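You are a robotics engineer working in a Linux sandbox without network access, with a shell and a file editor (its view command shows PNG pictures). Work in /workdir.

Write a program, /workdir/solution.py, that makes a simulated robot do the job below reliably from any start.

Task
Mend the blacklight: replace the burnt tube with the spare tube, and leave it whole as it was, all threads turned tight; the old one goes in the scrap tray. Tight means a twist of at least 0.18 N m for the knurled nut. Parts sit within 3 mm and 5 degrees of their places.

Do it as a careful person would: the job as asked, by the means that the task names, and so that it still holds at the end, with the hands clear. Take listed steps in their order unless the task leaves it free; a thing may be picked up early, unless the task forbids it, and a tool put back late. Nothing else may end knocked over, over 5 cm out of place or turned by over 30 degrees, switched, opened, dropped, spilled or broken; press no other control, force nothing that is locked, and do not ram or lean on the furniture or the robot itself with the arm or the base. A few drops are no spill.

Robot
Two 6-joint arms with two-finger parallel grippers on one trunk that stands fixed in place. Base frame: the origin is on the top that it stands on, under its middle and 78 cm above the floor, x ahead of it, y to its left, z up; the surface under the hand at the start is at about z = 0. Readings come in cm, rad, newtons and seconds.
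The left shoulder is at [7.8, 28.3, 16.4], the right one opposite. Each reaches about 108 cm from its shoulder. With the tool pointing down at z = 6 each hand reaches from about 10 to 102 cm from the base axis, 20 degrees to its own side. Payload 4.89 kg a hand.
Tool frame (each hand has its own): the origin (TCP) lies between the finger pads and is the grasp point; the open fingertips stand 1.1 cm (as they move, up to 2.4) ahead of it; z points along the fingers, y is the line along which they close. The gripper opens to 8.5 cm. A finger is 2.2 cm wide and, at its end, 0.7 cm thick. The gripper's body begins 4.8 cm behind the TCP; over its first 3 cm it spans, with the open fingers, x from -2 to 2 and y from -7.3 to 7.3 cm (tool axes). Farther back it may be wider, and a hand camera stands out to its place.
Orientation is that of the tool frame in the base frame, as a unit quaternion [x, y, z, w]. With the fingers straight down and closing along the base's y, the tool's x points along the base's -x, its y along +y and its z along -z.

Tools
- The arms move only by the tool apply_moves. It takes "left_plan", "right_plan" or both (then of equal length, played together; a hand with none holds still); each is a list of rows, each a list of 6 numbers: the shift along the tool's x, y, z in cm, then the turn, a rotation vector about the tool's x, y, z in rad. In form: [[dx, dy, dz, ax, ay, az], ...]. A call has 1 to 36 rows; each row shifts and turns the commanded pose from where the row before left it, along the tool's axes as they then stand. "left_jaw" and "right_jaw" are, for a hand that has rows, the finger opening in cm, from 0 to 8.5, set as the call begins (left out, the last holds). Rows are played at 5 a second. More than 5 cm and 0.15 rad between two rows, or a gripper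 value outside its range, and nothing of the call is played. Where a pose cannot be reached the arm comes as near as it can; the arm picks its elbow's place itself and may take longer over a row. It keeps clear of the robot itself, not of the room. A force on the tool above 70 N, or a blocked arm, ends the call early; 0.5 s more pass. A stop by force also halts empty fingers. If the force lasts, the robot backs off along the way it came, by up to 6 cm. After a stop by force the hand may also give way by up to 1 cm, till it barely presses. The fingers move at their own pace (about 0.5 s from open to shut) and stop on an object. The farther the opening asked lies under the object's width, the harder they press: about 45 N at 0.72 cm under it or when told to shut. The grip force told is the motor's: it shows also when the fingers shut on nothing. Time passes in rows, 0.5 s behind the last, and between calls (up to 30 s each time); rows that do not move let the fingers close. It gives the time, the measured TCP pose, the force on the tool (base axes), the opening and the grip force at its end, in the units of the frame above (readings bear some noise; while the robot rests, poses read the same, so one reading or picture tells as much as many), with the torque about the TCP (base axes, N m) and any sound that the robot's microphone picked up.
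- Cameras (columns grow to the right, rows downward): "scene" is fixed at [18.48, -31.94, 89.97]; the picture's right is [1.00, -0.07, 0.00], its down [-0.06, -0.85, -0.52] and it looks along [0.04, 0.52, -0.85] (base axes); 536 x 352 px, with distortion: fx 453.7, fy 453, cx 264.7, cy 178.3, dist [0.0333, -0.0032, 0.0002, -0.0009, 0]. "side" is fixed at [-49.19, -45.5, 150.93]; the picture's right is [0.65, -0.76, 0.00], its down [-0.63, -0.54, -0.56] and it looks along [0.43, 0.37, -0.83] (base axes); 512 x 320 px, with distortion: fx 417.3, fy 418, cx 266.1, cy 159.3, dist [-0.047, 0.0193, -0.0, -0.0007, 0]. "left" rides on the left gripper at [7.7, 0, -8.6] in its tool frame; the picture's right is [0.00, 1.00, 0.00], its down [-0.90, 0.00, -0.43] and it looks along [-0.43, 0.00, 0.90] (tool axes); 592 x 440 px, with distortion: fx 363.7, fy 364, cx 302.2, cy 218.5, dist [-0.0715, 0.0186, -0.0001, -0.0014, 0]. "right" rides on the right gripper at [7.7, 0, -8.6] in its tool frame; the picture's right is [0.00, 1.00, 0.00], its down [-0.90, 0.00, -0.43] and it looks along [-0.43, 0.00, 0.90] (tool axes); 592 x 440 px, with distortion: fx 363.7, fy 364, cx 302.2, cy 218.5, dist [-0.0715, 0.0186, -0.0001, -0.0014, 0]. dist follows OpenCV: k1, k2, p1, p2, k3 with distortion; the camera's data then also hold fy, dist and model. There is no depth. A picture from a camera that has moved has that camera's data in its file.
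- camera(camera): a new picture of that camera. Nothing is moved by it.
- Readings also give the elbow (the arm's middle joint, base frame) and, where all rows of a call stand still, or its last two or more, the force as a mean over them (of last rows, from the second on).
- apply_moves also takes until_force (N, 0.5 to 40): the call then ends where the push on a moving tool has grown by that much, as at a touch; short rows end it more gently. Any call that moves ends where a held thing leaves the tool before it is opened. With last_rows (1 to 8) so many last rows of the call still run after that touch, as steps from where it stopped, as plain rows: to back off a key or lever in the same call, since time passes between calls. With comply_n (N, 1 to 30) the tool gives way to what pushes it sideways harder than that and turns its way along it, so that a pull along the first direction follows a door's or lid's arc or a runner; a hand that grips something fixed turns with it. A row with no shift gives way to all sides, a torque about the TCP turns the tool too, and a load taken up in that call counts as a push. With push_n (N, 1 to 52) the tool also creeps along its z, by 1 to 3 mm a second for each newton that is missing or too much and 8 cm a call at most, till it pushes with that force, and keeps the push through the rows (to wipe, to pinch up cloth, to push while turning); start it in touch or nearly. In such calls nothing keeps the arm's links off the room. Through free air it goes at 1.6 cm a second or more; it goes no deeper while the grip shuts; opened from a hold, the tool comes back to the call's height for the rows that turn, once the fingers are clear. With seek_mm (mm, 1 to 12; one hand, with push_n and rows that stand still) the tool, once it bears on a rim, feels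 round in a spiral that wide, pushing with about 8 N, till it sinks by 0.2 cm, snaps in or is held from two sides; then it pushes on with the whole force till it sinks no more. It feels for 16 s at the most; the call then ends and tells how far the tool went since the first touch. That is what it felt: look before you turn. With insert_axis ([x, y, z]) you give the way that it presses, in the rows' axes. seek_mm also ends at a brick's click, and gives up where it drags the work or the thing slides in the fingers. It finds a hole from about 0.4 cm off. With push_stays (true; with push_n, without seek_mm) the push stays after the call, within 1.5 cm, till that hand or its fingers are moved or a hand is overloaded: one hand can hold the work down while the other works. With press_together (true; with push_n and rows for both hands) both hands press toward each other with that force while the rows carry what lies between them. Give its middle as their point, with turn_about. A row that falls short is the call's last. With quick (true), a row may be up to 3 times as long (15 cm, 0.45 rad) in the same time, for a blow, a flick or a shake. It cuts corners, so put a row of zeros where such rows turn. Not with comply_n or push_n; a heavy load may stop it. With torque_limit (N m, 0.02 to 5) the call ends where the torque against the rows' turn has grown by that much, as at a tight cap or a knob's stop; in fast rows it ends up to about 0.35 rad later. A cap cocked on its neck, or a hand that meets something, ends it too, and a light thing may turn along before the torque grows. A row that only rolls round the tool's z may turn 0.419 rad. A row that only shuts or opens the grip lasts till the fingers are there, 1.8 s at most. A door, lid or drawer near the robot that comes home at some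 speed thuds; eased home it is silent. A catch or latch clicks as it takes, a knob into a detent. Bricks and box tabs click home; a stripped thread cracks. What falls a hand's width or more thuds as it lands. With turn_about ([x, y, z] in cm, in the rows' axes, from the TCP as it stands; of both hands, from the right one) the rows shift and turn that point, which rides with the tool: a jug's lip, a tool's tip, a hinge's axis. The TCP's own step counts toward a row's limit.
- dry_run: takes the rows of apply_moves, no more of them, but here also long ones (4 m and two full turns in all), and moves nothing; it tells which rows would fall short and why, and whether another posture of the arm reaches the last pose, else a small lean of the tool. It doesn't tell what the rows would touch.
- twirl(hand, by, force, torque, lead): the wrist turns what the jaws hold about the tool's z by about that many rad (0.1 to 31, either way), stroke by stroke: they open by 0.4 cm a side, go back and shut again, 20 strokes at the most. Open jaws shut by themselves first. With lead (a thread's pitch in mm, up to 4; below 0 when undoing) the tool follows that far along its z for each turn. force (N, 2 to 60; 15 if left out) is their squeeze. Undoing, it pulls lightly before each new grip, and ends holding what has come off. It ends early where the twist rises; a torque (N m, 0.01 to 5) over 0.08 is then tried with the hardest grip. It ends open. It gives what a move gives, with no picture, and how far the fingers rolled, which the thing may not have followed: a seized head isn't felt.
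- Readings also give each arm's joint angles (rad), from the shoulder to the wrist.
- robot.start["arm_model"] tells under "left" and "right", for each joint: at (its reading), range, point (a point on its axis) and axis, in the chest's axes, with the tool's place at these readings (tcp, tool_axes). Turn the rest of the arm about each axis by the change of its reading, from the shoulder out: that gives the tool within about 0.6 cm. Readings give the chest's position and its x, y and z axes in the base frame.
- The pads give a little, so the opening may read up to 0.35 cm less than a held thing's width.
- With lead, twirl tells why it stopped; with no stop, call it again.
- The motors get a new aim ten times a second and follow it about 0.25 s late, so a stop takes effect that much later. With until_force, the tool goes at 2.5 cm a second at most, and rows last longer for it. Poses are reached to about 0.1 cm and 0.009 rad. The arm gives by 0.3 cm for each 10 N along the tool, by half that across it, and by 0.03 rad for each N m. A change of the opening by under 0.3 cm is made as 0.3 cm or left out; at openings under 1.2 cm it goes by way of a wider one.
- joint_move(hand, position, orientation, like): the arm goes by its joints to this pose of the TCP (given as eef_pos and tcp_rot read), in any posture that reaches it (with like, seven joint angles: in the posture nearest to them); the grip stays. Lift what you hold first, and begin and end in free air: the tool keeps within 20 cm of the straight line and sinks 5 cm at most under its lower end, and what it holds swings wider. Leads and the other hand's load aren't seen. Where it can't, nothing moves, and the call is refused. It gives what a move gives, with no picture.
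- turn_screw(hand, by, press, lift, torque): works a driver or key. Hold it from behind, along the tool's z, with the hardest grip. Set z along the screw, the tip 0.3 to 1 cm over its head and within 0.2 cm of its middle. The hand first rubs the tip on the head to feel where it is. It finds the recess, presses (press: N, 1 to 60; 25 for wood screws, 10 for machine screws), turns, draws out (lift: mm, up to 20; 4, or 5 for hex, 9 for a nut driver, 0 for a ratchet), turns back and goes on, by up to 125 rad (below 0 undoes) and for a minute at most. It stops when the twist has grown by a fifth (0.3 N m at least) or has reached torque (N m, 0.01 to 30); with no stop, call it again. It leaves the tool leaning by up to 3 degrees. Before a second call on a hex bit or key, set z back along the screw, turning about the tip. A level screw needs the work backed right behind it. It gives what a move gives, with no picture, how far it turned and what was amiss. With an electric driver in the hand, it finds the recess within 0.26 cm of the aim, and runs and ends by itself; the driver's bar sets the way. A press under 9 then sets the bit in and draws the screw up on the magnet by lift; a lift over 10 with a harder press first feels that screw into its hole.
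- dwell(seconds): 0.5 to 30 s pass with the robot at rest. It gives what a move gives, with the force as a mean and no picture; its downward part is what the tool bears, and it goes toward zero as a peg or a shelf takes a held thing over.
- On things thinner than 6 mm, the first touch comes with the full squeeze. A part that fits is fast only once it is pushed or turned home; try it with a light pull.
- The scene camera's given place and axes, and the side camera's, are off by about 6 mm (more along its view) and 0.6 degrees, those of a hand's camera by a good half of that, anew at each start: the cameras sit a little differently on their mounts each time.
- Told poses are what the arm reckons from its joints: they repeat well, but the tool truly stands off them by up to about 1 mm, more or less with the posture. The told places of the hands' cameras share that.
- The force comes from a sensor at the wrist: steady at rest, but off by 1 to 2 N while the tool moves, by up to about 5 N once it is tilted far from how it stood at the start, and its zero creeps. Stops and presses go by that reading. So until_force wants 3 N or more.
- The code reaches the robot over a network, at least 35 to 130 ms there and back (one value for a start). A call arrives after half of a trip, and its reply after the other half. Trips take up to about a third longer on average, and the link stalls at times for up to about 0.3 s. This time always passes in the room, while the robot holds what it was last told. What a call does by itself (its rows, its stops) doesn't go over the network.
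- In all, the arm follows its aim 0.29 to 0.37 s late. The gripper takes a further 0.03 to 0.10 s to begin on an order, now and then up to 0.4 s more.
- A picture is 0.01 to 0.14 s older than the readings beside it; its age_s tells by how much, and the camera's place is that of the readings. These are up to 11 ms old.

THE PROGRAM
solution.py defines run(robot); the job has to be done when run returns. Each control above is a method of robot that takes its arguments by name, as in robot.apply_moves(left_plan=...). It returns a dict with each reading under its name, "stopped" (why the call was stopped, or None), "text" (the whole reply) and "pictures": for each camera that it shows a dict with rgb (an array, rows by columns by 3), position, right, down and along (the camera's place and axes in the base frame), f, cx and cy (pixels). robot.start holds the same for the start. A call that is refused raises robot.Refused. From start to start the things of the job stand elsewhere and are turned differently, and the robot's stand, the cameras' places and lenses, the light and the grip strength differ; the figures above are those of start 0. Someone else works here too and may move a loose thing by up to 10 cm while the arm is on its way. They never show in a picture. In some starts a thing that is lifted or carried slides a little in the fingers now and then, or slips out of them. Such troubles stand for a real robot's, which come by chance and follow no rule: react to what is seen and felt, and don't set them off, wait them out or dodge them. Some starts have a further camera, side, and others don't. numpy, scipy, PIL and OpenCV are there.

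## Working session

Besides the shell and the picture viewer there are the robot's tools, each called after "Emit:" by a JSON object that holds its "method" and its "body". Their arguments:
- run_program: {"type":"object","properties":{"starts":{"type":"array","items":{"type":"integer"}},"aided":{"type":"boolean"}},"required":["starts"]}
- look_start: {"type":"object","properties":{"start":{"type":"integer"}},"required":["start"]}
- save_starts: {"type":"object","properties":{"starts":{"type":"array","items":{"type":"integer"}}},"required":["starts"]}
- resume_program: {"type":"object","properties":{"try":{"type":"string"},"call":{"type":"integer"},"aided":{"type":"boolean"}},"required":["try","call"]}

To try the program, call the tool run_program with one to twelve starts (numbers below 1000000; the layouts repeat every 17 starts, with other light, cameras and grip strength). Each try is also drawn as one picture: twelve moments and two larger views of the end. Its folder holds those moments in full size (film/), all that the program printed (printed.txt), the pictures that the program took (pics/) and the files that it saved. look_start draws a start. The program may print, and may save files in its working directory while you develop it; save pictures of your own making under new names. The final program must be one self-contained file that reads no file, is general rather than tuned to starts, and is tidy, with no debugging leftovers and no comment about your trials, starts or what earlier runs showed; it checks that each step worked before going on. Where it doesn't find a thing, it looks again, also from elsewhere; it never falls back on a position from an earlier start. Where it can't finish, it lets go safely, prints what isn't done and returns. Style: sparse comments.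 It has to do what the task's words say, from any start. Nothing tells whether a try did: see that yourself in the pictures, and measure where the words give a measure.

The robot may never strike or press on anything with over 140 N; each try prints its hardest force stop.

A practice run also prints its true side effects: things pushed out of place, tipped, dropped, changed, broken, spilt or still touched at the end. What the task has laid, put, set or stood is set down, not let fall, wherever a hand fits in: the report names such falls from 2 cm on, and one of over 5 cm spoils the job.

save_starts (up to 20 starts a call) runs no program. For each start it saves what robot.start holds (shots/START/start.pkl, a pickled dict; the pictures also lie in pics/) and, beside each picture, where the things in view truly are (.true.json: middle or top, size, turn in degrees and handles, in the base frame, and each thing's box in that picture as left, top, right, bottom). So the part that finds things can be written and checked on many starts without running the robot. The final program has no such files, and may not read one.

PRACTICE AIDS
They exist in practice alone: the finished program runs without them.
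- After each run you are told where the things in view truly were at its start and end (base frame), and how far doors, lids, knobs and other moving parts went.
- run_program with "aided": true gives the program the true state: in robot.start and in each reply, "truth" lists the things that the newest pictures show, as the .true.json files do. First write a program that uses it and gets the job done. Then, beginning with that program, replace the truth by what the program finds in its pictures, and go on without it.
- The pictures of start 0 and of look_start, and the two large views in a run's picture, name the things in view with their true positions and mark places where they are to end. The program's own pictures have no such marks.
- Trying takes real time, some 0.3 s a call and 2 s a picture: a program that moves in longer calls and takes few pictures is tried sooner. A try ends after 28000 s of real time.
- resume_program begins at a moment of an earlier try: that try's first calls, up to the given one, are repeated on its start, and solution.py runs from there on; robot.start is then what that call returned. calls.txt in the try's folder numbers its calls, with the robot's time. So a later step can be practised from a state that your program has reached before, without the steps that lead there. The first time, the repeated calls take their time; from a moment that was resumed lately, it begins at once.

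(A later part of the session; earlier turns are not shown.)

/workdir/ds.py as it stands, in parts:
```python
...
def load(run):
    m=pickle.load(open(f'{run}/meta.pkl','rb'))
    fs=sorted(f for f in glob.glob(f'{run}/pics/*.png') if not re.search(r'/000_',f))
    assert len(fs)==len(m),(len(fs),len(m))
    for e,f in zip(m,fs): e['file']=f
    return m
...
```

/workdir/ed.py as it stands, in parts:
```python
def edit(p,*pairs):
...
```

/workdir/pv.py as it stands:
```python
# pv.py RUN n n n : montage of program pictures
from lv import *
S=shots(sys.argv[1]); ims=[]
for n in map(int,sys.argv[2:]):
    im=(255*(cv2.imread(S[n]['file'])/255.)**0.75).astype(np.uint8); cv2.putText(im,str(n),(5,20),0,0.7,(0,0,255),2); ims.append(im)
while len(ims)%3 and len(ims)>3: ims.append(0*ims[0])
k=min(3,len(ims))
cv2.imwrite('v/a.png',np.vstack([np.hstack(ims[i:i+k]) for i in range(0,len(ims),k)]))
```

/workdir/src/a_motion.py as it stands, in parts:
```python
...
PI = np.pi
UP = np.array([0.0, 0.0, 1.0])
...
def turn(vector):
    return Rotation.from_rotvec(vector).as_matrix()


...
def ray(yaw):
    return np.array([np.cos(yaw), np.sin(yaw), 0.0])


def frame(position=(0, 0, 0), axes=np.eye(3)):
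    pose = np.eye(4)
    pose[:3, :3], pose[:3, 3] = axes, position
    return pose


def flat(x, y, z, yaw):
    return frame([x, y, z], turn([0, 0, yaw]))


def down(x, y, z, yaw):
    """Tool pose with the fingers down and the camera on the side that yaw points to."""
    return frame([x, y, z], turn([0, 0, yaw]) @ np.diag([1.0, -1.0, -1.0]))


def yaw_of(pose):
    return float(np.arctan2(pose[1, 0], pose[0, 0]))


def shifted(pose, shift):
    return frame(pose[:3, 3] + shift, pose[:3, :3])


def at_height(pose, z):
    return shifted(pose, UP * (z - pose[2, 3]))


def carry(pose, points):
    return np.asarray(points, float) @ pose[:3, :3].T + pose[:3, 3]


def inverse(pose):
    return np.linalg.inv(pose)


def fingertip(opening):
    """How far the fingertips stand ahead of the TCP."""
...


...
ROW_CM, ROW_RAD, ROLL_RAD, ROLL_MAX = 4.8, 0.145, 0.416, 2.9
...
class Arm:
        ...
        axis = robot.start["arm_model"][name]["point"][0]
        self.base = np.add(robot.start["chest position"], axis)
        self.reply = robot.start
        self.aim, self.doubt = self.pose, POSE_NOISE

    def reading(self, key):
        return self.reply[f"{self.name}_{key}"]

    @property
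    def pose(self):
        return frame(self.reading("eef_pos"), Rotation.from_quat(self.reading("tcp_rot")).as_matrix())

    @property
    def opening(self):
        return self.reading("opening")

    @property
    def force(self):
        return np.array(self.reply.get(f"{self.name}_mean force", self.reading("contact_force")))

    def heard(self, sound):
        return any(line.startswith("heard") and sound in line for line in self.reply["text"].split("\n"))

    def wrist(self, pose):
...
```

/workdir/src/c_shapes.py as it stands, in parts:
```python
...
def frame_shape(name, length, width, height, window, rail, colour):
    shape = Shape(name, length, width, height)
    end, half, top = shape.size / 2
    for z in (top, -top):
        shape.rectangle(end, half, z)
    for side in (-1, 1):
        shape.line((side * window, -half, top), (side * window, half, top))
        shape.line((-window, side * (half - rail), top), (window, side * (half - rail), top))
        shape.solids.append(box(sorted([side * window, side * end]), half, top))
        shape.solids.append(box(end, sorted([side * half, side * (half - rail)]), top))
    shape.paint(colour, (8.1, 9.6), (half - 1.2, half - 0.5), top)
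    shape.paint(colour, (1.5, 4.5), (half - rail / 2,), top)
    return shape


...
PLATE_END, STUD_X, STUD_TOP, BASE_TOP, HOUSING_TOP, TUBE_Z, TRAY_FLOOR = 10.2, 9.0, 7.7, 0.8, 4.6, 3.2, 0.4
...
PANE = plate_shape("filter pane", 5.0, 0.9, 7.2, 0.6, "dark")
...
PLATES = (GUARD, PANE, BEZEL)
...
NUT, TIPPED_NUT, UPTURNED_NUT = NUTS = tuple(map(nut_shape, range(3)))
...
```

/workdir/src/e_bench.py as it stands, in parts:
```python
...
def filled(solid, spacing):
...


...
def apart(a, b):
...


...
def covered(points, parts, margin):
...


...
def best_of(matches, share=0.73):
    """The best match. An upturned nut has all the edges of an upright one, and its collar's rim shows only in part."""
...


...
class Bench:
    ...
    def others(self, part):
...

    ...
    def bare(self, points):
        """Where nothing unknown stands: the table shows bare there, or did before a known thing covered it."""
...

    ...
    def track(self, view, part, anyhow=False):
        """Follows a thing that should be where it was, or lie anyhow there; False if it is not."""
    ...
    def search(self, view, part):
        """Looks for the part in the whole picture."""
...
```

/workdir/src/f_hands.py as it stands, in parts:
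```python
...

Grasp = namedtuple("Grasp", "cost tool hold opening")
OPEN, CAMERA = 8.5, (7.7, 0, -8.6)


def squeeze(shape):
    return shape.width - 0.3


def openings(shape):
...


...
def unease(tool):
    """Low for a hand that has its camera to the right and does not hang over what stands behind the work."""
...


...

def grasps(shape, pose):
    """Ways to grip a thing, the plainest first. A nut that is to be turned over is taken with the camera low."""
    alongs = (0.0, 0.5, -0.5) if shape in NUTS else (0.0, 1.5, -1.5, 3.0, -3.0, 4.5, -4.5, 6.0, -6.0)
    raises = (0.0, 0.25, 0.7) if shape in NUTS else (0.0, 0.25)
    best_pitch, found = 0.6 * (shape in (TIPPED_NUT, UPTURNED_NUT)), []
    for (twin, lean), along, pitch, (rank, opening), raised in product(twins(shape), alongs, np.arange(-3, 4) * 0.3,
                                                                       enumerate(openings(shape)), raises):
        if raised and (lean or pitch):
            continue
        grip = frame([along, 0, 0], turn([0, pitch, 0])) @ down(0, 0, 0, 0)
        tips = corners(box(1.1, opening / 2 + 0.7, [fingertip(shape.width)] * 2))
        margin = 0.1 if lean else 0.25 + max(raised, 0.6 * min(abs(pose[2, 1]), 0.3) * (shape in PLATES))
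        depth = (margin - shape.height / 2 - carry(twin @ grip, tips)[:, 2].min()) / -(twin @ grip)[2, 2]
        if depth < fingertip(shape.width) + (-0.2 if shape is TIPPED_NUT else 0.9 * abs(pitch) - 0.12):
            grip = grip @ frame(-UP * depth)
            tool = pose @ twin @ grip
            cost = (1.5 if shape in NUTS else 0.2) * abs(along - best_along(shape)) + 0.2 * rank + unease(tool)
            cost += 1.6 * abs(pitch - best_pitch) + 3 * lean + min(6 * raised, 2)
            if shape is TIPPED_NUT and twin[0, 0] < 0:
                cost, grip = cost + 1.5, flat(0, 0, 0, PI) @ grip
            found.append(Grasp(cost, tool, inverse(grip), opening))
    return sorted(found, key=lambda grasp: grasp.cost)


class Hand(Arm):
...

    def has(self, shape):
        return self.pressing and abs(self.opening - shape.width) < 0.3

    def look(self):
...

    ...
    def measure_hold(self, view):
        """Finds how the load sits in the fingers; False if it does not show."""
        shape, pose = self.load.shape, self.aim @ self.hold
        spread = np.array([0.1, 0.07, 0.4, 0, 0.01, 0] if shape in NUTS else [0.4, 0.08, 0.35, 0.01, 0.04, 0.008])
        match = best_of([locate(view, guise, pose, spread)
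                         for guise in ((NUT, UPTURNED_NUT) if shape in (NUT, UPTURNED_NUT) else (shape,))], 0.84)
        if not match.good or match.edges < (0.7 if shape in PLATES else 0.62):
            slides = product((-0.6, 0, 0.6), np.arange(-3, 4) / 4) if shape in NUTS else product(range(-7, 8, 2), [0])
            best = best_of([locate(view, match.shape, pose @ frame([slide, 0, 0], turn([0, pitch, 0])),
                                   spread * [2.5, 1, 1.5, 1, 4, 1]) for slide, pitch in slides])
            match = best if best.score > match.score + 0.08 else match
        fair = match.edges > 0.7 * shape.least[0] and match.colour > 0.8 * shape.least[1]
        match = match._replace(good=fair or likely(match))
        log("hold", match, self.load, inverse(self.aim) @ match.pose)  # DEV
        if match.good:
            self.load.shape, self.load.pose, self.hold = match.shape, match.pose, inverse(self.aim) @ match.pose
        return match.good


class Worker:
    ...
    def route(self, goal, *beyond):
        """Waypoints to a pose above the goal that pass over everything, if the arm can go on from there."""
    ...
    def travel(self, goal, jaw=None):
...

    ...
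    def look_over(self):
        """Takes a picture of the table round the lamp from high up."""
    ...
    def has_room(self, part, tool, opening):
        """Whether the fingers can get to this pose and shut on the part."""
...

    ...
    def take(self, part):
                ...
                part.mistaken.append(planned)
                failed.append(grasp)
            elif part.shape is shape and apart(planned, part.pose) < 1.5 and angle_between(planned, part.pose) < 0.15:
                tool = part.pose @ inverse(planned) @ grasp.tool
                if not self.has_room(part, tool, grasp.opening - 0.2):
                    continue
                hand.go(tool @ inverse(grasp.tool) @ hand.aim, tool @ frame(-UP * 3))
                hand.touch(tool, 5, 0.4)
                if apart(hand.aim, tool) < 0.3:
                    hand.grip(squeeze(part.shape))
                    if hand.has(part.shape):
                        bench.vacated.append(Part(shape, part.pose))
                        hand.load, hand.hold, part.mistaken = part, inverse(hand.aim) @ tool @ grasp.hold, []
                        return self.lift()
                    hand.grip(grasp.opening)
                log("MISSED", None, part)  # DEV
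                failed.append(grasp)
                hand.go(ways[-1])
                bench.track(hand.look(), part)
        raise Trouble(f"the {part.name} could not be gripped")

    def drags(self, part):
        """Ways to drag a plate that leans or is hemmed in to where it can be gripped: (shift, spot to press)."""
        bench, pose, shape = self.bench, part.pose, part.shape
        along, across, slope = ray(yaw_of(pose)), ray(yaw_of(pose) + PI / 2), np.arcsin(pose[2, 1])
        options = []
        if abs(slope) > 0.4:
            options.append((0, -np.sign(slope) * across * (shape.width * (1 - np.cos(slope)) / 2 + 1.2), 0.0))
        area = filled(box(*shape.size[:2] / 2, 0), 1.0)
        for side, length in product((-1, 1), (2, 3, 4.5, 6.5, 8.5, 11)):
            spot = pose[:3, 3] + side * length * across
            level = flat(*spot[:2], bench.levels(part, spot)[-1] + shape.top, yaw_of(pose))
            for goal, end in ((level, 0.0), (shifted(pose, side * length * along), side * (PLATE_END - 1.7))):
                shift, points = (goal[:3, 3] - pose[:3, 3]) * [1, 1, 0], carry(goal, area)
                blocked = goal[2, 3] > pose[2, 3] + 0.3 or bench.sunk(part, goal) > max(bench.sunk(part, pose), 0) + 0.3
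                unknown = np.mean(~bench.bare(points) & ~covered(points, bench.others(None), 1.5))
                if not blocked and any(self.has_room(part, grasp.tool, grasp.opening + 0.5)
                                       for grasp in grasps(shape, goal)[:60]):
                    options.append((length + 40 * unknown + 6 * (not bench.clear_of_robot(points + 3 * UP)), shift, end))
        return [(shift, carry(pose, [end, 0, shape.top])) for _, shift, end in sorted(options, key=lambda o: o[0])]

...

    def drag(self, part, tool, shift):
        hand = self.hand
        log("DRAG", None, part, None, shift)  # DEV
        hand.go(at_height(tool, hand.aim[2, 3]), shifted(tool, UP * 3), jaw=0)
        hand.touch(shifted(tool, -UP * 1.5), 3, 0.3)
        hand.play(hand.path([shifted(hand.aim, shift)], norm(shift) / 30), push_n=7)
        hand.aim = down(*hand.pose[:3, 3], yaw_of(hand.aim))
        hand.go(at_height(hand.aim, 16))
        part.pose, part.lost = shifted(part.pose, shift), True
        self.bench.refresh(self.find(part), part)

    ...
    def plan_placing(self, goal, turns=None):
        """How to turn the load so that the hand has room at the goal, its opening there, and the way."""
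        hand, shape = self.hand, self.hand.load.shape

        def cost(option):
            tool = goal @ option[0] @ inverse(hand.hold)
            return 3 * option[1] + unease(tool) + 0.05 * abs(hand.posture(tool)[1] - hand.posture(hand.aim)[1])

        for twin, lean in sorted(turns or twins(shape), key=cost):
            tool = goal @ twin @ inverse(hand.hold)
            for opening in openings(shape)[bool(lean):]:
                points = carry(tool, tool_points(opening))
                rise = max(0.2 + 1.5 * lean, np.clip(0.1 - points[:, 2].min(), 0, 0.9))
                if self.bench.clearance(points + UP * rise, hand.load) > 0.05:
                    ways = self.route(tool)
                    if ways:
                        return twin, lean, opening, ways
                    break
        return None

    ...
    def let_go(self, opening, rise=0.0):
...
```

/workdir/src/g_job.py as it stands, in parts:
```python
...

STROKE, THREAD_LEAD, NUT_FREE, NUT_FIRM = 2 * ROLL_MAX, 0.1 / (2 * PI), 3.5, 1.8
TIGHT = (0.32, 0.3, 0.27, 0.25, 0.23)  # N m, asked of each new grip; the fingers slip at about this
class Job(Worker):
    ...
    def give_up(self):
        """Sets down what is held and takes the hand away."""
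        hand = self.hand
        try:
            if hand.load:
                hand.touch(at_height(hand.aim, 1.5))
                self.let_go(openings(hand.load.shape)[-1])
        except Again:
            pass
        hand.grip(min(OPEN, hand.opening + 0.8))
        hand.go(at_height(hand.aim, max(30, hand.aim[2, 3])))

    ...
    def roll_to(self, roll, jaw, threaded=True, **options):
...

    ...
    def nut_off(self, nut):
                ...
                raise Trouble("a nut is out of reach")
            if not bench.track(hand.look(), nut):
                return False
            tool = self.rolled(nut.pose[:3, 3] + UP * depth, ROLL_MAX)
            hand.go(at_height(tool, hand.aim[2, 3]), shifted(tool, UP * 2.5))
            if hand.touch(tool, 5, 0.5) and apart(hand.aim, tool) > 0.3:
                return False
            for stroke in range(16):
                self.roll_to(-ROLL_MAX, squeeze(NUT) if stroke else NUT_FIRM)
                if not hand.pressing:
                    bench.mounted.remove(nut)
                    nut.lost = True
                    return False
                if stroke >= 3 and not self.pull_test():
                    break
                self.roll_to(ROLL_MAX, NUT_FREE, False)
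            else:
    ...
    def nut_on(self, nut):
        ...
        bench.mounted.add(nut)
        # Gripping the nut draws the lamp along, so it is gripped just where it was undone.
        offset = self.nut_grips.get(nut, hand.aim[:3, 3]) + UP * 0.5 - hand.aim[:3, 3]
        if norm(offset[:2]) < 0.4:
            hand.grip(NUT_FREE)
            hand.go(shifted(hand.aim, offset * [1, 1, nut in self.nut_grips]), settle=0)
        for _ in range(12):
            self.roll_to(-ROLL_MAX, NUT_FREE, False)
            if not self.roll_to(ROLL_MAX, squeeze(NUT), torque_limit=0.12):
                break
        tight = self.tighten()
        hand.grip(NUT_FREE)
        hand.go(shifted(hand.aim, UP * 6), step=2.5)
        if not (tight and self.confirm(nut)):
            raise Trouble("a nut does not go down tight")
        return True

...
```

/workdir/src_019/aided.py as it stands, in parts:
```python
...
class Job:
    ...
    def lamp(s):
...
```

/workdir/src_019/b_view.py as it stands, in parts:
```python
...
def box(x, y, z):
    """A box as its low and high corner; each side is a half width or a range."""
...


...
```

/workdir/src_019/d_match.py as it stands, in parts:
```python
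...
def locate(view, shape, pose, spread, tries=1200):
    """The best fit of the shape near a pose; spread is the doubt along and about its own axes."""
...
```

```bash
cd /workdir; cat src/d_match.py src/h_dev.py build.py; cat sl.py cl.sh nl.sh; ls runs | tail -30
```

```text
# ---------------------------------------------------------------- matching shapes to pictures

Match = namedtuple("Match", "shape pose edges colour shown score good")
RANDOM = np.random.default_rng(0)


def moved(pose, steps):
    """The pose after steps of six numbers (shift, turn) in its own axes."""
    steps = np.asarray(steps, float)
    change = np.tile(np.eye(4), (*steps.shape[:-1], 1, 1))
    change[..., :3, :3], change[..., :3, 3] = turn(steps[..., 3:]), steps[..., :3]
    return pose @ change


def draw(view, poses, points, tangents=None):
    """Pixels of a thing's points at these poses, and the edges' normals there as complex numbers."""
    axes = np.swapaxes(poses[..., :3, :3], -1, -2)
    placed = points @ axes + poses[..., None, :3, 3]
    pixels = view.project(placed)
    if tangents is None:
        return pixels
    along = view.project(placed + 0.05 * tangents @ axes) - pixels
    normals = along[..., 1] - 1j * along[..., 0]
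    return pixels, normals / (abs(normals) + 1e-9)


def eye_in(view, pose):
    return carry(inverse(pose), view.camera[:3, 3])


def colour_fit(view, shape, poses, eye):
    shares = []
    for colour, spots in shape.spots.items():
        pixels = draw(view, poses, spots[in_sight(shape.solids, spots, eye)])
        clear = view.pick(view.clear, pixels)
        shares.append(((view.pick(view.colours[colour], pixels) * clear).sum(-1) + 0.25) / (clear.sum(-1) + 0.5))
    return np.mean(shares, 0)


def rate(view, shape, poses, blur):
    """How well each of many nearby poses suits the picture."""
    eye = eye_in(view, poses[0])
    points, tangents = shape.outline(eye)
    thin = 1 + int(len(points) * blur / 400)
    pixels, normals = draw(view, poses, points[::thin], tangents[::thin])
    agree = (view.pick(view.field(blur), pixels) * np.conj(normals * normals)).real
    shown = view.pick(view.clear, pixels).mean(-1)
    merit = agree.mean(-1) + shown * (0.5 * colour_fit(view, shape, poses, eye) - 0.45)
    return merit / max(shown.max(), 0.2)


def pair_edges(view, shape, pose, reach):
    """The shape's points that have an edge of like slant within reach, with that edge."""
    points, tangents = shape.outline(eye_in(view, pose))
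    pixels, normals = draw(view, pose, points, tangents)
    clear = view.pick(view.clear, pixels) > 0
    gap, index = view.tree.query(view.key(pixels, normals * normals), distance_upper_bound=reach + 1.2)
    found = clear & np.isfinite(gap)
    return points[found], view.edges[index[found]], normals[found], clear


def misses(view, pose, points, edges, normals):
    offsets = draw(view, pose, points) - edges
    return offsets[:, 0] * normals.real + offsets[:, 1] * normals.imag


def solve(residuals, steps, spread):
    """Robust least squares for steps that are expected within spread; a spread of 0 holds one."""
    free = np.flatnonzero(spread)
    for _ in range(3):
        now = residuals(steps)
        slopes = np.column_stack([(residuals(steps + 1e-4 * np.eye(len(steps))[i]) - now) / 1e-4 for i in free])
        weighted = slopes.T * 0.3 / (1 + (now / 0.8) ** 2)
        pull = 1 / np.square(spread)[free]
        steps = steps.copy()
        steps[free] -= np.linalg.solve(weighted @ slopes + np.diag(pull), weighted @ now + pull * steps[free])
    return steps


def judge(view, shape, pose):
    *pairs, clear = pair_edges(view, shape, pose, 1.0)
    edges = np.exp(-0.5 * (misses(view, pose, *pairs) / 1.1) ** 2).sum() / max(clear.sum(), 15)
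    colour = float(colour_fit(view, shape, pose, eye_in(view, pose)))
    shown = float(clear.mean()) if len(clear) else 0.0
    good = edges > shape.least[0] and colour > shape.least[1] and shown > 0.12
    return Match(shape, pose, edges, colour, shown, shown * (edges + 0.5 * colour - 0.5), good)


def settle(view, shape, pose, spread, steps=np.zeros(6)):
    """Draws the shape onto the nearest edges."""
    for reach in (2.0, 1.3, 1.0):
        pairs = pair_edges(view, shape, moved(pose, steps), reach)[:3]
        steps = solve(lambda trial: misses(view, moved(pose, trial), *pairs), steps, spread)
    return judge(view, shape, moved(pose, steps))


def locate(view, shape, pose, spread, tries=1200):
    """The best fit of the shape near a pose; spread is the doubt along and about its own axes."""
    spread = np.asarray(spread, float)
    best, scatter = np.zeros((1, 6)), spread
    for blur, keep in ((4.0, 30), (2.5, 16), (1.5, 8), (1.0, 8)):
        steps = np.vstack([best, best[RANDOM.integers(len(best), size=tries)]])
        steps[len(best):] += RANDOM.normal(size=(tries, 6)) * scatter * RANDOM.uniform(0.2, 1.2, (tries, 1))
        rating = rate(view, shape, moved(pose, steps), blur) - 0.004 * ((steps / (spread + 1e-9)) ** 2).sum(1)
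        best, scatter, tries = steps[np.argsort(-rating)[:keep]], 0.4 * scatter, max(500, tries // 2)
    fits = [settle(view, shape, pose, spread, steps) for steps in (np.zeros(6), *best[::3])]
    return max(fits, key=lambda fit: fit.score)


def scan(view, shape, z, centre, reach, count=4, cell=0.3):
    """Likely level poses of the shape with its origin at height z, from a top view of the picture."""
    half = int((reach + shape.size[0] / 2) / cell)
    ticks = np.arange(-half, half + 1) * cell
    grid = np.stack(np.meshgrid(centre[0] + ticks, centre[1] + ticks, [z + shape.top], indexing="ij"), -1)[:, :, 0]
    pixels = view.project(grid)
    slants, clear = view.pick(view.field(2.0), pixels), view.pick(view.clear, pixels)
    normals = np.sqrt(slants)
    dx, dy = (normals.real * step[..., 0] + normals.imag * step[..., 1] for step in np.gradient(pixels, axis=(0, 1)))
    slants = abs(slants) * np.exp(2j * np.arctan2(dy, dx))
    points, tangents = shape.outline(UP * 1e3)
    level = (abs(points[:, 2] - shape.top) < 0.85) & (abs(tangents[:, 2]) < 0.6)
    points, headings = points[level], np.arctan2(tangents[level, 1], tangents[level, 0])
    layers = [slants.real, slants.imag] + [view.pick(view.colours[c], pixels) * clear for c in shape.spots]
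    span = int(norm(shape.size[:2]) / 2 / cell) + 2

    def response(layer, spots, weights, yaw):
        kernel = np.zeros((2 * span + 1,) * 2, np.float32)
        np.add.at(kernel, tuple((spots @ turn(UP * yaw).T / cell + span).round().astype(int).T[:2]), weights)
        return cv2.filter2D(np.float32(layer), -1, kernel / len(spots), borderType=cv2.BORDER_CONSTANT)

    scores = []
    for yaw in shape.yaws:
        wanted = -np.exp(2j * (headings + yaw))
        scores.append(response(layers[0], points, wanted.real, yaw) + response(layers[1], points, wanted.imag, yaw))
        for layer, spots in zip(layers[2:], shape.spots.values()):
            scores[-1] += response(layer, spots, 0.5 / len(shape.spots), yaw)
    best, which = np.max(scores, 0), np.argmax(scores, 0)
    best[np.linalg.norm(grid[..., :2] - centre[:2], axis=2) > reach] = 0
    peaks = np.argwhere((best == maximum_filter(best, 7)) & (best > 0.25))
    peaks = sorted(map(tuple, peaks), key=lambda peak: -best[peak])[:count]
    return [flat(*grid[peak][:2], z, shape.yaws[which[peak]]) for peak in peaks]


def calibrate(views, shape, pose, mount):
    """The camera's true seat on the hand and the shape's true pose, from views from several sides."""
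    def seen_at(view, steps):
        return view.camera @ inverse(moved(view.told @ mount, steps[:6])) @ moved(pose, steps[6:])

    spread = np.array([0.45, 0.45, 0.6, 0.007, 0.007, 0.007, 1, 1, 0, 0, 0, 0.05])
    starts = [locate(view, shape, pose, [0.5, 0.5, 0.3, 0.004, 0.004, 0.015]).pose for view in views]
    steps = np.zeros(12)
    for reach in (1.0, 2.0, 1.3, 1.0):
        pairs = [pair_edges(view, shape, start, reach)[:3] for view, start in zip(views, starts)]
        for _ in range(2):
            steps = solve(lambda trial: np.concatenate(
                [misses(view, seen_at(view, trial), *pair) for view, pair in zip(views, pairs)]), steps, spread)
        starts = [seen_at(view, steps) for view in views]
    worst = min(judge(view, shape, start).edges for view, start in zip(views, starts))
    return moved(mount, steps[:6]), moved(pose, steps[6:]), worst


import pickle as _pickle, time as _time
_D = dict(truth=[], t=0, meta=[], n=0, f=None)
np.set_printoptions(precision=2, suppress=True, linewidth=200)


def _out(text):
    if _D["f"] is None:
        _D["f"] = open("log.txt", "w")
    _D["f"].write(f"{_D['t']:6.1f} {text}\n"); _D["f"].flush()


def log(tag, match=None, part=None, rel=None, *rest):
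    text = tag
    if part is not None:
        text += " " + part.name
    if match is not None:
        p = match.pose
        text += "" if match.shape not in NUTS else "/" + "UTI"[NUTS.index(match.shape)]
        text += f" #{_D['n']} {'ok' if match.good else 'BAD'} e{match.edges:.2f} c{match.colour:.2f} s{match.shown:.2f} at {p[:3,3]} y{np.degrees(yaw_of(p)):.1f} t{np.degrees(tilt_of(p)):.1f}"
        name = {"blacklight": "blacklight housing"}.get(part.name, part.name)
        c = [t for t in _D["truth"] if t["name"] == name and "centre" in t]
        if c:
            t = min(c, key=lambda t: norm(np.subtract(t["centre"], p[:3, 3])))
            e = p[:3, 3] - t["centre"]
            if name == "blacklight housing": e[2] = 0
            text += f" ERR {e} {np.degrees(wrap(2 * (yaw_of(p) - np.radians(t['yaw']))) / 2) * (part.shape not in NUTS):.1f} tt{t['tilt']}"
    if rel is not None:
        text += f" rel {rel[:3,3]}"
    for r in rest:
        text += " " + (f"{r:.3f}" if isinstance(r, float) else str(r))
    _out(text)


def log_move(hand, done):
    r = hand.reply
    _D["t"] = r["t"]
    extra = " | ".join(l for l in r["text"].split("\n") if not l.startswith(("left", "right_", "chest", "head", "t:", "right joints", "truth")))
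    _out(f"   mv {hand.name[0]} {hand.pose[:3,3]} y{np.degrees(yaw_of(hand.pose)):.0f} e{hand.pose[:3,3]-hand.aim[:3,3]} F{hand.force} T{np.array(hand.reading('torque'))} o{hand.opening} g{hand.reading('finger_force')} {'' if done else 'STOP'} {extra[:90]}")


def log_dry(hand, ways, n, text):
    if "fall short" in text:
        _out(f"   dry {hand.name[0]} {ways[-1][:3,3]} z{ways[-1][:3,2]} y{np.degrees(yaw_of(ways[-1])):.0f} n{n} {text[:260]!r}")


def log_start(robot, job):
    def look(self):
        r = self.robot.camera(camera=self.name)
        pic = r["pictures"][self.name]
        _D["truth"], _D["n"], _D["t"] = r.get("truth", []), _D["n"] + 1, r.get("t", _D["t"])
        _D["meta"].append(dict(tag=job.steps[0][0], hand=self.name, tool=self.pose, opening=self.opening, truth=_D["truth"], mount=self.mount,
                               pic={k: v for k, v in pic.items() if k != "rgb"}, t=_D["t"]))
        _pickle.dump(_D["meta"], open("meta.pkl", "wb"))
        view = View(pic, self.mount)
        view.hide(self.pose, fingers(self.opening))
        return view
    Hand.look = look
    if STOP:
        del job.steps[STOP:]
    if FUZZ:
        _fuzz(robot, job)


def _fuzz(robot, job):
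    rng = np.random.default_rng(int(abs(robot.start["pictures"]["scene"]["position"][0]) * 1e4) + FUZZ_SEED)
    plain, done = Hand.play, set()

    def play(self, poses, jaw=None, **options):
        part = self.load
        key = (part, len(job.steps))
        if part and norm((poses[-1][:2, 3] - self.aim[:2, 3])) > 4 and key not in done:
            done.add(key)
            if rng.random() < FUZZ["plate" if part.shape in PLATES else "nut" if part.shape in NUTS else "tube"]:
                P = [self.aim] + poses
                d = np.cumsum([0] + [norm(b[:2, 3] - a[:2, 3]) for a, b in zip(P, P[1:])])
                s = rng.uniform(0.02, 0.98) * d[-1]
                k = int(np.searchsorted(d, s))
                t = (s - d[k - 1]) / (d[k] - d[k - 1])
                mid = moved(P[k - 1], t * np.array(row_between(P[k - 1], P[k])))
                Arm.play(self, P[1:k] + [mid])
                log("FUZZ DROP", None, part, None, (mid @ self.hold)[:3, 3], s, d[-1])
                Arm.play(self, [mid], part.shape.width + 1.0)
                ahead = shifted(mid, (poses[-1][:3, 3] - mid[:3, 3]) * [1, 1, 0] * min(1, rng.uniform(1, 4) / (d[-1] - s + 0.01)))
                return plain(self, [ahead], squeeze(part.shape))
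        return plain(self, poses, jaw, **options)
    Hand.play = play
import sys,re
dev='dev' in sys.argv
files=['a_motion','b_view','c_shapes','d_match','e_bench','f_hands','g_job']+(['h_dev'] if dev else [])
s=''.join(open(f'/workdir/src/{f}.py').read().rstrip('\n')+'\n' for f in files)
if dev: s+='\nFUZZ, FUZZ_SEED = %s, %d\n'%next(((dict(zip(('plate','nut','tube'),map(float,a[5:].split(',')[:3]))),int(a.split(',')[3])) for a in sys.argv if a.startswith('fuzz=')),(None,0))
if dev: s+='STOP = %d\n'%next((int(a[5:]) for a in sys.argv if a.startswith('stop=')),0)
if not dev: s=''.join(l for l in s.splitlines(True) if not l.rstrip().endswith('# DEV'))
compile(s,'solution.py','exec')
open('/workdir/solution.py','w').write(s); print(len(s.splitlines()),'lines')
import sys,re,glob
# short view of a run: only what is unusual
for d in sorted(glob.glob(f'/workdir/runs/{sys.argv[1]}_start*')):
    if len(sys.argv)>2 and d.split('start')[1] not in sys.argv[2:]: continue
    print('==',d.split('/')[-1]); step=''; shown=None
    for l in open(d+'/log.txt'):
        l=l.rstrip()
        if 'STEP' in l: step=l; continue
        odd=any(k in l for k in ('BAD','SLIP','FUZZ','DRAG','NO GRASP','MISSED','refresh','RELAY','CAUGHT','NOT ENG','TROUBLE','crack','thud','snapped','left 0','left 1','left 2','blocked','out of reach')) or ('search' in l and 'look the' not in step and not ('scrap tray #' in l and ' ok ' in l))
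        m=re.search(r'ERR \[\s*(\S+)\s+(\S+)\s+(\S+)\s*\]',l)
        if m and 'leaflet' not in l and max(abs(float(m[1])),abs(float(m[2])),abs(float(m[3]))/2)>0.3 and 'search' not in l: odd=True
        if odd:
            if shown!=step: print(step); shown=step
            print(' ',l[:165])
#!/bin/bash
# cl.sh RUN START t0 t1 : compact log
awk -v a=$3 -v b=$4 '$1>=a && $1<=b' runs/$1_start$2/log.txt | grep -v " mv \| twist\| dry \|leaflet\|refresh knurled" | sed 's/knurled //; s/filter //; s/lamp bezel/bezel/; s/tube guard/guard/; s/  */ /g; s/\[ /[/g; s/ \]/]/g; s/ c[01]\.[0-9]* s[01]\.[0-9]*//' | awk '/search failed/{n++; next} {if(n) print "   (search failed x" n ")"; n=0; print substr($0,1,112)}'
#!/bin/bash
# nl.sh RUN START [pattern]: compact non-move log
grep -v " mv \| twist\| dry " runs/$1_start$2/log.txt | grep -E "${3:-.}" | sed 's/knurled //; s/  */ /g' | awk '/search failed/{n++; next} {if(n) print "   (search failed x" n ")"; n=0; print substr($0,1,135)}'
018_start3
018_start5
018_start6
018_start7
018_start8
018_start9
019_start0
019_start1
019_start10
019_start11
019_start2
019_start3
019_start4
019_start5
019_start6
019_start7
019_start8
019_start9
020_start0
020_start10
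020_start12
020_start13
020_start14
020_start15
020_start16
020_start2
020_start4
020_start6
020_start8
020_start9
```

```bash
cd /workdir; cat lv.py; cat t37.py; cat ed.py
```

```text
from vh import *
for f in ('e_bench','f_hands','g_job'): exec(compile(open(f'/workdir/src/{f}.py').read(),f,'exec'))
def log(*a): pass
def shots(run):
    m=pickle.load(open(f'runs/{run}/meta.pkl','rb'))
    fs=sorted((f for f in glob.glob(f'runs/{run}/pics/*.png') if not re.search(r'/000_',f)),key=lambda f:int(f.split('/')[-1].split('_')[0]))
    assert len(fs)==len(m),(len(fs),len(m))
    for e,f in zip(m,fs): e['file']=f
    return [None]+m
def vw(e): return view(e,e['mount'])
def truth_bench(S,n):
    """a bench as the truth has it at picture n"""
    b=Bench([np.array([6,-42,0.]),np.array([6,42,0.])]); last={}; nuts=[]
    for e in S[1:n+1]:
        for t in e['truth']:
            if 'centre' in t: last[t['name']]=t
        k=[t for t in e['truth'] if t['name']=='knurled nut']
        if len(k)==2: nuts=k
        elif k and nuts: nuts[int(np.argmin([norm(np.subtract(x['centre'],k[0]['centre'])) for x in nuts]))]=k[0]
    P=lambda t: flat(*t['centre'],np.radians(t['yaw']))
    b.place_lamp(at_height(P(last['blacklight housing']),0))
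    for part,t in [(p,last.get(p.name)) for p in (b.tray,b.burnt,b.spare,*b.plates)]+list(zip(b.nuts,sorted(nuts,key=lambda t:t['centre'][1]))):
        if t and apart(P(t),b.seat(part) if part in b.seats else frame([99,0,0]))>0.6 or (t and part is b.spare):
            part.pose,part.lost=P(t),False; b.mounted.discard(part)
    if 'leaflet' in last: b.leaflet.pose,b.leaflet.lost=at_height(P(last['leaflet']),0),False
    return b
class FakeRobot:
    def __init__(s): s.start=pickle.load(open('shots/0/start.pkl','rb'))
    def dry_run(s,**k): return {'text':''}
def fake_worker(S,n):
    w=Worker(FakeRobot()); b=truth_bench(S,n); b.pillars=w.bench.pillars; w.bench=b
    w.right.aim=S[n]['tool'] if S[n]['hand']=='right' else down(25,0,42,0); w.left.aim=down(28,22,40,0)
    def use(h): w.hand=h
    w.use=use
    return w
def log_dry(*a): pass
# spare grasps in all layouts with the new tool and wrist model
from t30 import *
import json
Arm.can_go.__globals__["log_dry"]=lambda *a:None
for k in range(17):
    n={}
    for f in glob.glob(f'shots/{k}/pics/*.true.json'):
        x=json.load(open(f)); x=x if isinstance(x,list) else x.get('things',x.get('truth',x))
        for t in x: n[t['name']]=t
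    P=lambda t: flat(*t['centre'],np.radians(t['yaw']))
    w=Worker(FakeRobot()); b=w.bench; w.use=lambda h: setattr(w,'hand',h); w.right.aim=down(25,0,42,0); w.left.aim=down(28,22,40,0)
    b.place_lamp(at_height(P(n['tube guard']),0)); b.spare.pose,b.spare.lost=P(n['spare tube']),False
    if 'leaflet' in n: b.leaflet.pose,b.leaflet.lost=at_height(P(n['leaflet']),0),False
    out=[]
    for p in (*b.nuts,*b.plates[::-1],b.burnt):
        if p not in b.nuts:
            g,_=w.plan_grasp(p,[]); out.append(f'{g.cost:.1f}/{g.opening:.1f}' if g else 'NONE')
        b.mounted.discard(p); p.lost=True
        if p in b.plates: p.lost=False; p.pose=b.lamp.pose@frame([0,9.6,{BEZEL:.4,PANE:1.25,GUARD:2.1}[p.shape]])
    g,_=w.plan_grasp(b.spare,[]); out.append(f'| spare {w.hand.name} {g.cost:.1f}' if g else 'NONE')
    for p in b.plates:
        g,_=w.plan_grasp(p,[]); out.append(f'{g.cost:.1f}/{g.opening:.1f}' if g else 'NONE'); b.mounted.add(p); b.place_lamp(b.lamp.pose)
    print(k,*out)
def edit(p,*pairs):
    p='/workdir/src/'+p+'.py'; s=open(p).read()
    for a,b in pairs:
        if isinstance(a,tuple):
            i=s.index(a[0]); j=s.index(a[1],i) if a[1] else len(s); s=s[:i]+b+s[j:]
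        else:
            assert s.count(a)==1,(a,s.count(a)); s=s.replace(a,b)
    open(p,'w').write(s)
```

```bash
cd /workdir; cp -r src src_020; ./cl.sh 020 8 0 9999 | tail -32; grep -c dry runs/020_start8/log.txt; ./cl.sh 020 4 0 9999 | tail -6
```

```text
 280.2 hold pane #33 ok e0.79 at [27.3 14.71 9.2] y-89.4 t0.4 ERR [0. -0.09 -0.] 0.6 tt1 rel [-2.98 0.05 1.95]
 287.3 track pane #34 ok e0.89 at [27.34 14.84 1.25] y-89.4 t0.0
 287.3 STEP take the guard off
 290.9 track pane #35 ok e0.93 at [27.32 14.87 1.25] y-89.4 t0.0
 290.9 grasp guard right 0.000 6.600 [-3. -0. 1.85]
 294.5 lamp blacklight #36 ok e0.99 at [17.92 14.85 0.] y-89.9 t0.0
 302.5 hold guard #37 ok e0.63 at [17.92 14.83 9.1] y-89.8 t0.1 rel [-2.98 0.01 1.89]
 302.5 FUZZ DROP guard [26.67 14.87 9.1] 8.779 9.430
 306.9 SLIP
 309.5 search guard #38 ok e0.80 at [26.67 14.83 2.1] y90.5 t0.0 ERR [-0.03 -0.07 0.] 0.5 tt0
 309.5 refresh pane #38 ok e0.76 at [27.31 14.81 1.25] y-88.9 t0.0 ERR [-0.09 -0.09 -0.05] 1.1 tt0
 309.5 grasp guard right 0.001 6.600 [-3. -0. 1.85]
 319.4 track guard #39 ok e0.82 at [26.7 14.8 2.1] y90.5 t0.0 ERR [-0. -0.1 0.] 0.5 tt0
 326.1 hold guard #40 ok e0.64 at [26.64 14.89 4.37] y-89.8 t0.1 ERR [-0.06 -0.01 -0.03] 0.2 tt0 rel [-3.11 0.04
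 328.4 hold guard #41 ok e0.66 at [27.31 14.75 4.33] y-88.8 t0.1 ERR [-0.09 -0.05 -0.07] 0.2 tt0 rel [-3.04 0.03
 335.5 track guard #42 ok e0.83 at [27.33 14.85 2.1] y-88.6 t0.0 ERR [-0.07 -0.05 0.] 0.4 tt0
 335.5 STEP put the burnt tube in the scrap tray
 339.0 search scrap tray #43 ok e0.80 at [24.97 -14.03 1.3] y90.1 t0.0 ERR [-0.03 -0.03 0.] 0.1 tt0
 339.0 grasp burnt tube right 0.400 1.900 [0. -0. 1.92]
 343.8 lamp blacklight #44 ok e0.91 at [17.93 14.85 0.] y-89.9 t0.0 ERR [-0.07 -0.05 0.] 0.1 tt0
 352.6 hold burnt tube #45 ok e0.78 at [17.89 14.89 9.2] y-90.1 t1.2 ERR [-0.01 -0.01 -0.3] -0.1 tt0 rel [-0.05 
 355.4 hold burnt tube #46 ok e0.67 at [25. -14.04 9.29] y-89.4 t1.0 ERR [-0. -0.04 -0.51] 0.6 tt1 rel [-0.05 -0
 355.4 track scrap tray #46 ok e0.82 at [24.96 -13.72 1.3] y90.2 t0.0 ERR [-0.04 0.28 0.] 0.2 tt0
 362.6 track burnt tube #47 ok e0.61 at [24.94 -13.74 1.2] y89.6 t0.0 ERR [-0.06 -0.04 0.] -0.4 tt0
 366.0 search scrap tray #48 ok e0.83 at [24.97 -14.05 1.3] y90.1 t0.0 ERR [-0.03 -0.05 0.] 0.1 tt0
 366.0 track burnt tube #48 ok e0.65 at [24.95 -13.72 1.2] y90.1 t0.0 ERR [-0.05 -0.02 0.] 0.1 tt0
 366.0 STEP fit the spare tube
 401.8 grasp spare tube left 2.265 3.400 [1.86 -0. 5.32]
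 413.9 track spare tube #49 ok e0.68 at [17.89 43.03 0.95] y80.0 t1.0 ERR [-0.61 0.03 0.15] -1.0 tt0
 423.9 hold spare tube #50 ok e0.41 at [18.48 38.34 4.7] y-100.3 t25.3 ERR [-1.22 -4.76 -0.1] -3.3 tt4 rel [4.66
 423.9 RELAY spare tube
 423.9 TROUBLE there is no room to set the spare tube down
205
 878.7 lamp blacklight #115 ok e0.85 at [17.94 -0.12 0.] y-90.0 t0.0 ERR [-0.06 -0.12 0.] -0.0 tt0
 955.5 lamp blacklight #116 ok e0.90 at [17.9 -0.12 0.] y-90.1 t0.0 ERR [0. -0.12 0.] -0.1 tt0
 955.5 seated? nut/U #116 ok e0.77 at [17.85 -9.13 8.] y-90.1 t0.0 ERR [-0.05 -0.13 0.1] -0.0 tt0 rel [0.01 -0.0
 955.5 STEP check the result
   (search failed x22)
1168.8 TROUBLE the blacklight was not found
```

```bash
cd /workdir; awk '$1>=366 && $1<=424' runs/020_start8/log.txt | grep -v " dry " | cut -c1-200; awk '$1>=366 && $1<=424' runs/020_start8/log.txt | grep " dry " | sed -n '1p;30p;120p;$p' | cut -c1-330; python3 pv.py 020_start8 49 50
```

```text
 366.0    mv r [ 25.98 -13.76  25.98] y0 e[-0.   -0.01 -0.01] F[-0.89 -0.04  0.63] T[-0.07 -0.07  0.  ] o8.52 g0.0  
 366.0 search scrap tray #48 ok e0.83 c0.99 s1.00 at [ 24.97 -14.05   1.3 ] y90.1 t0.0 ERR [-0.03 -0.05  0.  ] 0.1 tt0
 366.0 track burnt tube #48 ok e0.65 c0.78 s1.00 at [ 24.95 -13.72   1.2 ] y90.1 t0.0 ERR [-0.05 -0.02  0.  ] 0.1 tt0
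 366.0 STEP fit the spare tube
 388.8    mv r [ 25.98 -13.67  36.01] y0 e[-0.    0.04  0.01] F[-0.4  0.3  0. ] T[-0.05 -0.06 -0.02] o8.52 g0.2  
 394.1    mv r [-18.96 -35.96  60.09] y0 e[0.02 0.01 0.  ] F[0.4 0.1 0. ] T[-0.01  0.06  0.  ] o8.52 g0.1  
 400.7    mv l [28.01 22.17 40.  ] y0 e[-0.    0.09  0.  ] F[-0.1  0.1  0.4] T[0. 0. 0.] o8.52 g0.0  
 401.8    mv l [28.   22.05 39.96] y0 e[-0.    0.03 -0.02] F[-0.1 -0.3  0.6] T[0.05 0.   0.02] o8.52 g0.0  
 401.8 grasp spare tube left 2.265 3.400 [ 1.86 -0.    5.32]
 413.9    mv l [20.04 53.73  7.02] y-99 e[-0.04  0.07  0.03] F[ 2.6 -2.5 -0.1] T[ 0.22  0.24 -0.33] o3.4 g0.0  
 413.9 track spare tube #49 ok e0.68 c0.94 s1.00 at [17.89 43.03  0.95] y80.0 t1.0 ERR [-0.61  0.03  0.15] -1.0 tt0
 415.5    mv l [19.27 50.72  4.56] y-100 e[0.03 0.07 0.03] F[ 2.3 -1.9 -0.4] T[ 0.11  0.2  -0.29] o3.4 g0.1  
 417.8    mv l [18.78 48.35  2.7 ] y-100 e[-0.04  0.04 -0.01] F[ 2.8 -1.9 -0.5] T[ 0.1   0.25 -0.35] o3.4 g0.0  
 419.8    mv l [18.78 48.35  2.7 ] y-100 e[-0.04  0.04 -0.01] F[ 2.53 -2.04 -0.11] T[ 0.12  0.23 -0.34] o1.6 g19.6  
 421.0    mv l [18.79 48.34  3.13] y-100 e[-0.03  0.03 -0.08] F[ 2.3 -2.  -1.5] T[ 0.05  0.22 -0.32] o1.6 g19.5  
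 422.5    mv l [20.27 48.42  3.18] y-100 e[-0.05 -0.01 -0.03] F[ 2.1 -2.2 -1.3] T[ 0.07  0.19 -0.28] o1.6 g19.5  
 423.9    mv l [20.28 48.44  6.72] y-100 e[-0.04  0.01  0.04] F[ 2.2 -2.4 -1.1] T[ 0.12  0.21 -0.3 ] o1.6 g19.3  
 423.9 hold spare tube #50 ok e0.41 c0.54 s1.00 at [18.48 38.34  4.7 ] y-100.3 t25.3 ERR [-1.22 -4.76 -0.1 ] -3.3 tt4 rel [4.66 0.05 9.35]
 423.9 RELAY spare tube
 423.9 TROUBLE there is no room to set the spare tube down
 366.0    dry r [18.35 42.98  2.72] z[-0. -0. -1.] y-99 n18 'right hand would fall short: row 13, 14, 16, 17, 18 (row 13: the arm would meet the other arm; short by 1.4 cm and 0.035 rad; no clear posture reaches the last pose from here)'
 366.0    dry r [18.53 42.23  3.07] z[-0.07  0.31 -0.95] y-102 n31 'right hand would fall short: row 28, 29, 30, 31 (row 28: the arm would meet the other arm; short by 1.5 cm and 0.0 rad; no clear posture reaches the last pose from here)'
 366.0    dry r [18.68 41.41  2.98] z[-0.25  0.04 -0.97] y81 n36 'right hand would fall short: row 35, 36 (row 35: the arm would meet the other arm; short by 2.9 cm and 0.0 rad; no clear posture reaches the last pose from here)'
 401.8    dry l [18.24 42.32  2.65] z[-0.13 -0.77 -0.62] y-99 n36 "left hand would fall short: row 28, 29, 30, 31, 32, 33, 34, 35, 36 (row 28: the arm would meet the robot's body; short by 1.1 cm and 0.14 rad; no clear posture reaches the last pose from here)"
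```

View /workdir/v/a.png

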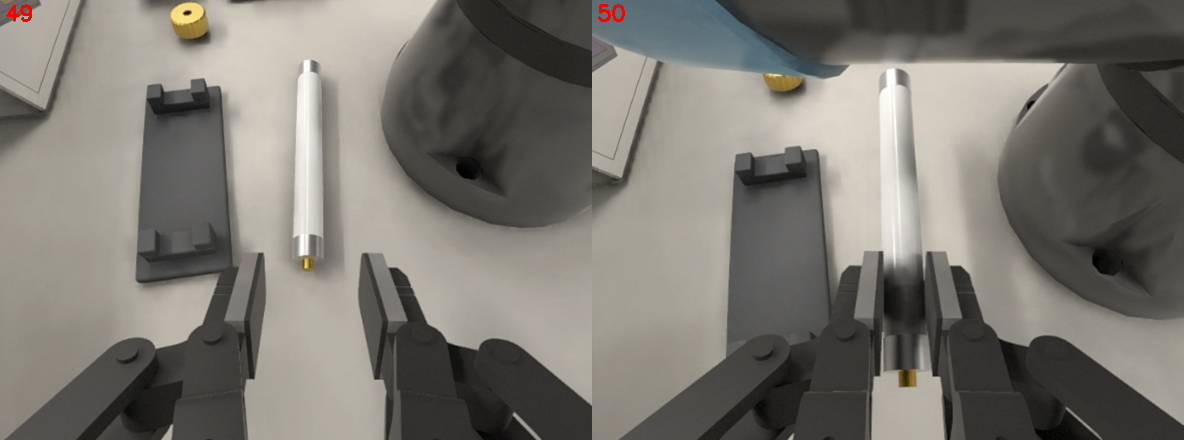

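```bash
cd /workdir; grep -h " hold " runs/019_start*/log.txt runs/020_start*/log.txt | python3 -c "
import sys,re,collections,numpy as np
d=collections.defaultdict(list)
for l in sys.stdin:
    m=re.search(r'hold (.*?) #\d+ (\S+) e(\S+) c(\S+) s(\S+)',l); e=re.search(r'ERR \[\s*(\S+)\s+(\S+)\s+(\S+)\s*\]',l)
    err=max(abs(float(e[1])),abs(float(e[2])),abs(float(e[3]))/2) if e else 0
    d[m[1]].append((float(m[3]),float(m[4]),float(m[5]),err,m[2]=='ok'))
for k,v in d.items():
    v=np.array(v); print(k,len(v),'e',np.percentile(v[:,0],[0,5,50]).round(2),'c',np.percentile(v[:,1],[0,5,50]).round(2),'bad',(v[:,4]==0).sum(),'wrong',v[v[:,3]>0.45].round(2).tolist()[:6])
"
```

```text
knurled nut/U 182 e [0.19 0.51 0.63] c [0.97 0.97 0.97] bad 1 wrong []
lamp bezel 128 e [0.63 0.66 0.77] c [0.85 0.87 0.95] bad 0 wrong []
filter pane 160 e [0.52 0.67 0.8 ] c [0.8  0.96 0.98] bad 0 wrong []
tube guard 135 e [0.55 0.62 0.71] c [0.98 0.98 0.98] bad 0 wrong []
burnt tube 37 e [0.26 0.55 0.7 ] c [0.64 0.72 0.78] bad 1 wrong [[0.45, 0.64, 0.59, 0.82, 1.0], [0.26, 0.76, 0.62, 0.82, 0.0]]
spare tube 79 e [0.38 0.5  0.63] c [0.52 0.73 0.85] bad 0 wrong [[0.54, 0.89, 0.86, 0.52, 1.0], [0.61, 0.94, 0.82, 0.49, 1.0], [0.41, 0.54, 1.0, 4.76, 1.0]]
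knurled nut/I 11 e [0.18 0.22 0.52] c [0.47 0.6  0.83] bad 3 wrong []
knurled nut/T 6 e [0.57 0.58 0.67] c [0.82 0.84 0.98] bad 0 wrong []
```

```bash
cd /workdir; python3 - <<'E'
from ed import edit
edit('c_shapes',("""    end, half, top = shape.size / 2
""","""    shape.window, (end, half, top) = window, shape.size / 2
"""))
edit('f_hands',
('''Grasp = namedtuple("Grasp", "cost tool hold opening")
OPEN, CAMERA = 8.5, (7.7, 0, -8.6)


def squeeze(shape):
    return shape.width - 0.3
''','''Grasp = namedtuple("Grasp", "cost tool hold opening width")
OPEN, CAMERA, SQUEEZE = 8.5, (7.7, 0, -8.6), 0.3
'''),
('''def grasps(shape, pose):
''','''def pinches(shape, pose):
    """Ways to grip a plate by an end, with one finger in its window."""
    width = PLATE_END - shape.window
    for end, side, lean in product((0, PI), (-1, 1), (0, -0.3, 0.3) if shape is PANE else np.arange(-2, 3) * 0.3):
        tips = frame([PLATE_END - width / 2, 0, 0.25 - shape.top + 1.1 * abs(np.sin(lean))], turn([lean, 0, 0]))
        grip = flat(0, 0, 0, end) @ tips @ down(0, 0, fingertip(width), side * PI / 2)
        tool = pose @ grip
        cost = 2.5 + 3 * abs(lean) + unease(tool) - 4 * pose[:2, 2] @ tool[:2, 0]
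        yield Grasp(max(cost, 2.6), tool, inverse(grip), width + 0.7, width)


def grasps(shape, pose):
'''),
('''    best_pitch, found = 0.6 * (shape in (TIPPED_NUT, UPTURNED_NUT)), []
''','''    best_pitch = 0.6 * (shape in (TIPPED_NUT, UPTURNED_NUT))
    found = list(pinches(shape, pose)) if shape in PLATES else []
'''),
("found.append(Grasp(cost, tool, inverse(grip), opening))","found.append(Grasp(cost, tool, inverse(grip), opening, shape.width))"),
('''    def has(self, shape):
        return self.pressing and abs(self.opening - shape.width) < 0.3
''','''    @property
    def pinching(self):
        return self.load.shape in PLATES and self.opening < self.load.shape.width - 0.6

    def releases(self):
        """Openings that let the load go, the widest first."""
        return (self.opening + 0.8,) if self.pinching else openings(self.load.shape)
'''),
('''        match = best_of([locate(view, guise, pose, spread)
''','''        if self.pinching:
            spread = np.array([0.1, 0.3, 0.3, 0.04, 0.03, 0.01])
        match = best_of([locate(view, guise, pose, spread)
'''),
("        if not match.good or match.edges < (0.7 if shape in PLATES else 0.62):","        if not self.pinching and not (match.good and match.edges > (0.7 if shape in PLATES else 0.62)):"),
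("match = best if best.score > match.score + 0.08 else match","match = best if best.good and best.score > match.score + 0.08 else match"),
(('''                if apart(hand.aim, tool) < 0.3:
''','''                        bench.vacated'''),'''                if apart(hand.aim, tool) < (0.3 if grasp.width == shape.width else 0.6):
                    hand.grip(grasp.width - SQUEEZE)
                    if hand.pressing and abs(hand.opening - grasp.width) < 0.3:
'''),
(('    def drags(self, part):','    def drag(self, part, tool, shift):'),'''    def way_out(self, part):
        """The shift that draws a steep plate off what it leans on, or a hemmed-in thing into the open."""
        bench, pose, shape = self.bench, part.pose, part.shape
        slope = np.arcsin(pose[2, 1])
        if shape in PLATES and abs(slope) > 0.4:
            return -np.sign(slope) * ray(yaw_of(pose) + PI / 2) * (shape.width * (1 - np.cos(slope)) / 2 + 1.2)
        area = carry(pose, filled(box(*shape.size[:2] / 2 + 1, 0), 0.5))

        def crowding(shift):
            points = area + np.outer([0.4, 0.7, 1], shift)[:, None]
            return np.mean(covered(points, bench.others(part), 0) | ~bench.bare(points))

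        return min((3 * ray(k * PI / 4) for k in range(8)), key=crowding)

    def work_free(self, part):
        """For a part that offers no grip: drags it with the shut fingers, or has it looked for again."""
        bench, hand, planned = self.bench, self.right, part.pose
        if part in bench.mounted:
            bench.lamp.lost = True
            return
        self.look_over()
        shift, part.lost = self.way_out(part), True
        top = part.shape.height / 2 / max(abs(planned[2, 2]), 0.7) + fingertip(0) + 0.1
        for tool in sorted((down(*planned[:3, 3] + UP * top, yaw_of(planned) + k * PI / 2) for k in range(4)), key=unease):
            if self.has_room(part, tool, 0) and self.route(at_height(tool, 16), tool, shifted(tool, shift)):
                self.travel(at_height(tool, 16), OPEN)
                if bench.track(hand.look(), part) and apart(planned, part.pose) < 1.5:
                    self.drag(part, shifted(tool, part.pose[:3, 3] - planned[:3, 3]), shift)
                return
        part.mistaken.append(planned)

'''),
("            for opening in openings(shape)[bool(lean):]:","            for opening in hand.releases()[bool(lean):]:"),
)
edit('g_job',
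("self.let_go(openings(hand.load.shape)[-1])","self.let_go(hand.releases()[-1])"),
("self.roll_to(-ROLL_MAX, squeeze(NUT) if stroke else NUT_FIRM)","self.roll_to(-ROLL_MAX, NUT_HELD if stroke else NUT_FIRM)"),
("self.roll_to(ROLL_MAX, squeeze(NUT), torque_limit=0.12)","self.roll_to(ROLL_MAX, NUT_HELD, torque_limit=0.12)"),
("STROKE, THREAD_LEAD, NUT_FREE, NUT_FIRM = 2 * ROLL_MAX, 0.1 / (2 * PI), 3.5, 1.8","THREAD_LEAD, NUT_FREE, NUT_HELD, NUT_FIRM = 0.1 / (2 * PI), 3.5, NUT.width - SQUEEZE, 1.8"),
)
E
grep -n "STROKE\|squeeze(\|\.has(" src/[a-h]_*.py
```

```text
src/h_dev.py:86:                return plain(self, [ahead], squeeze(part.shape))
```

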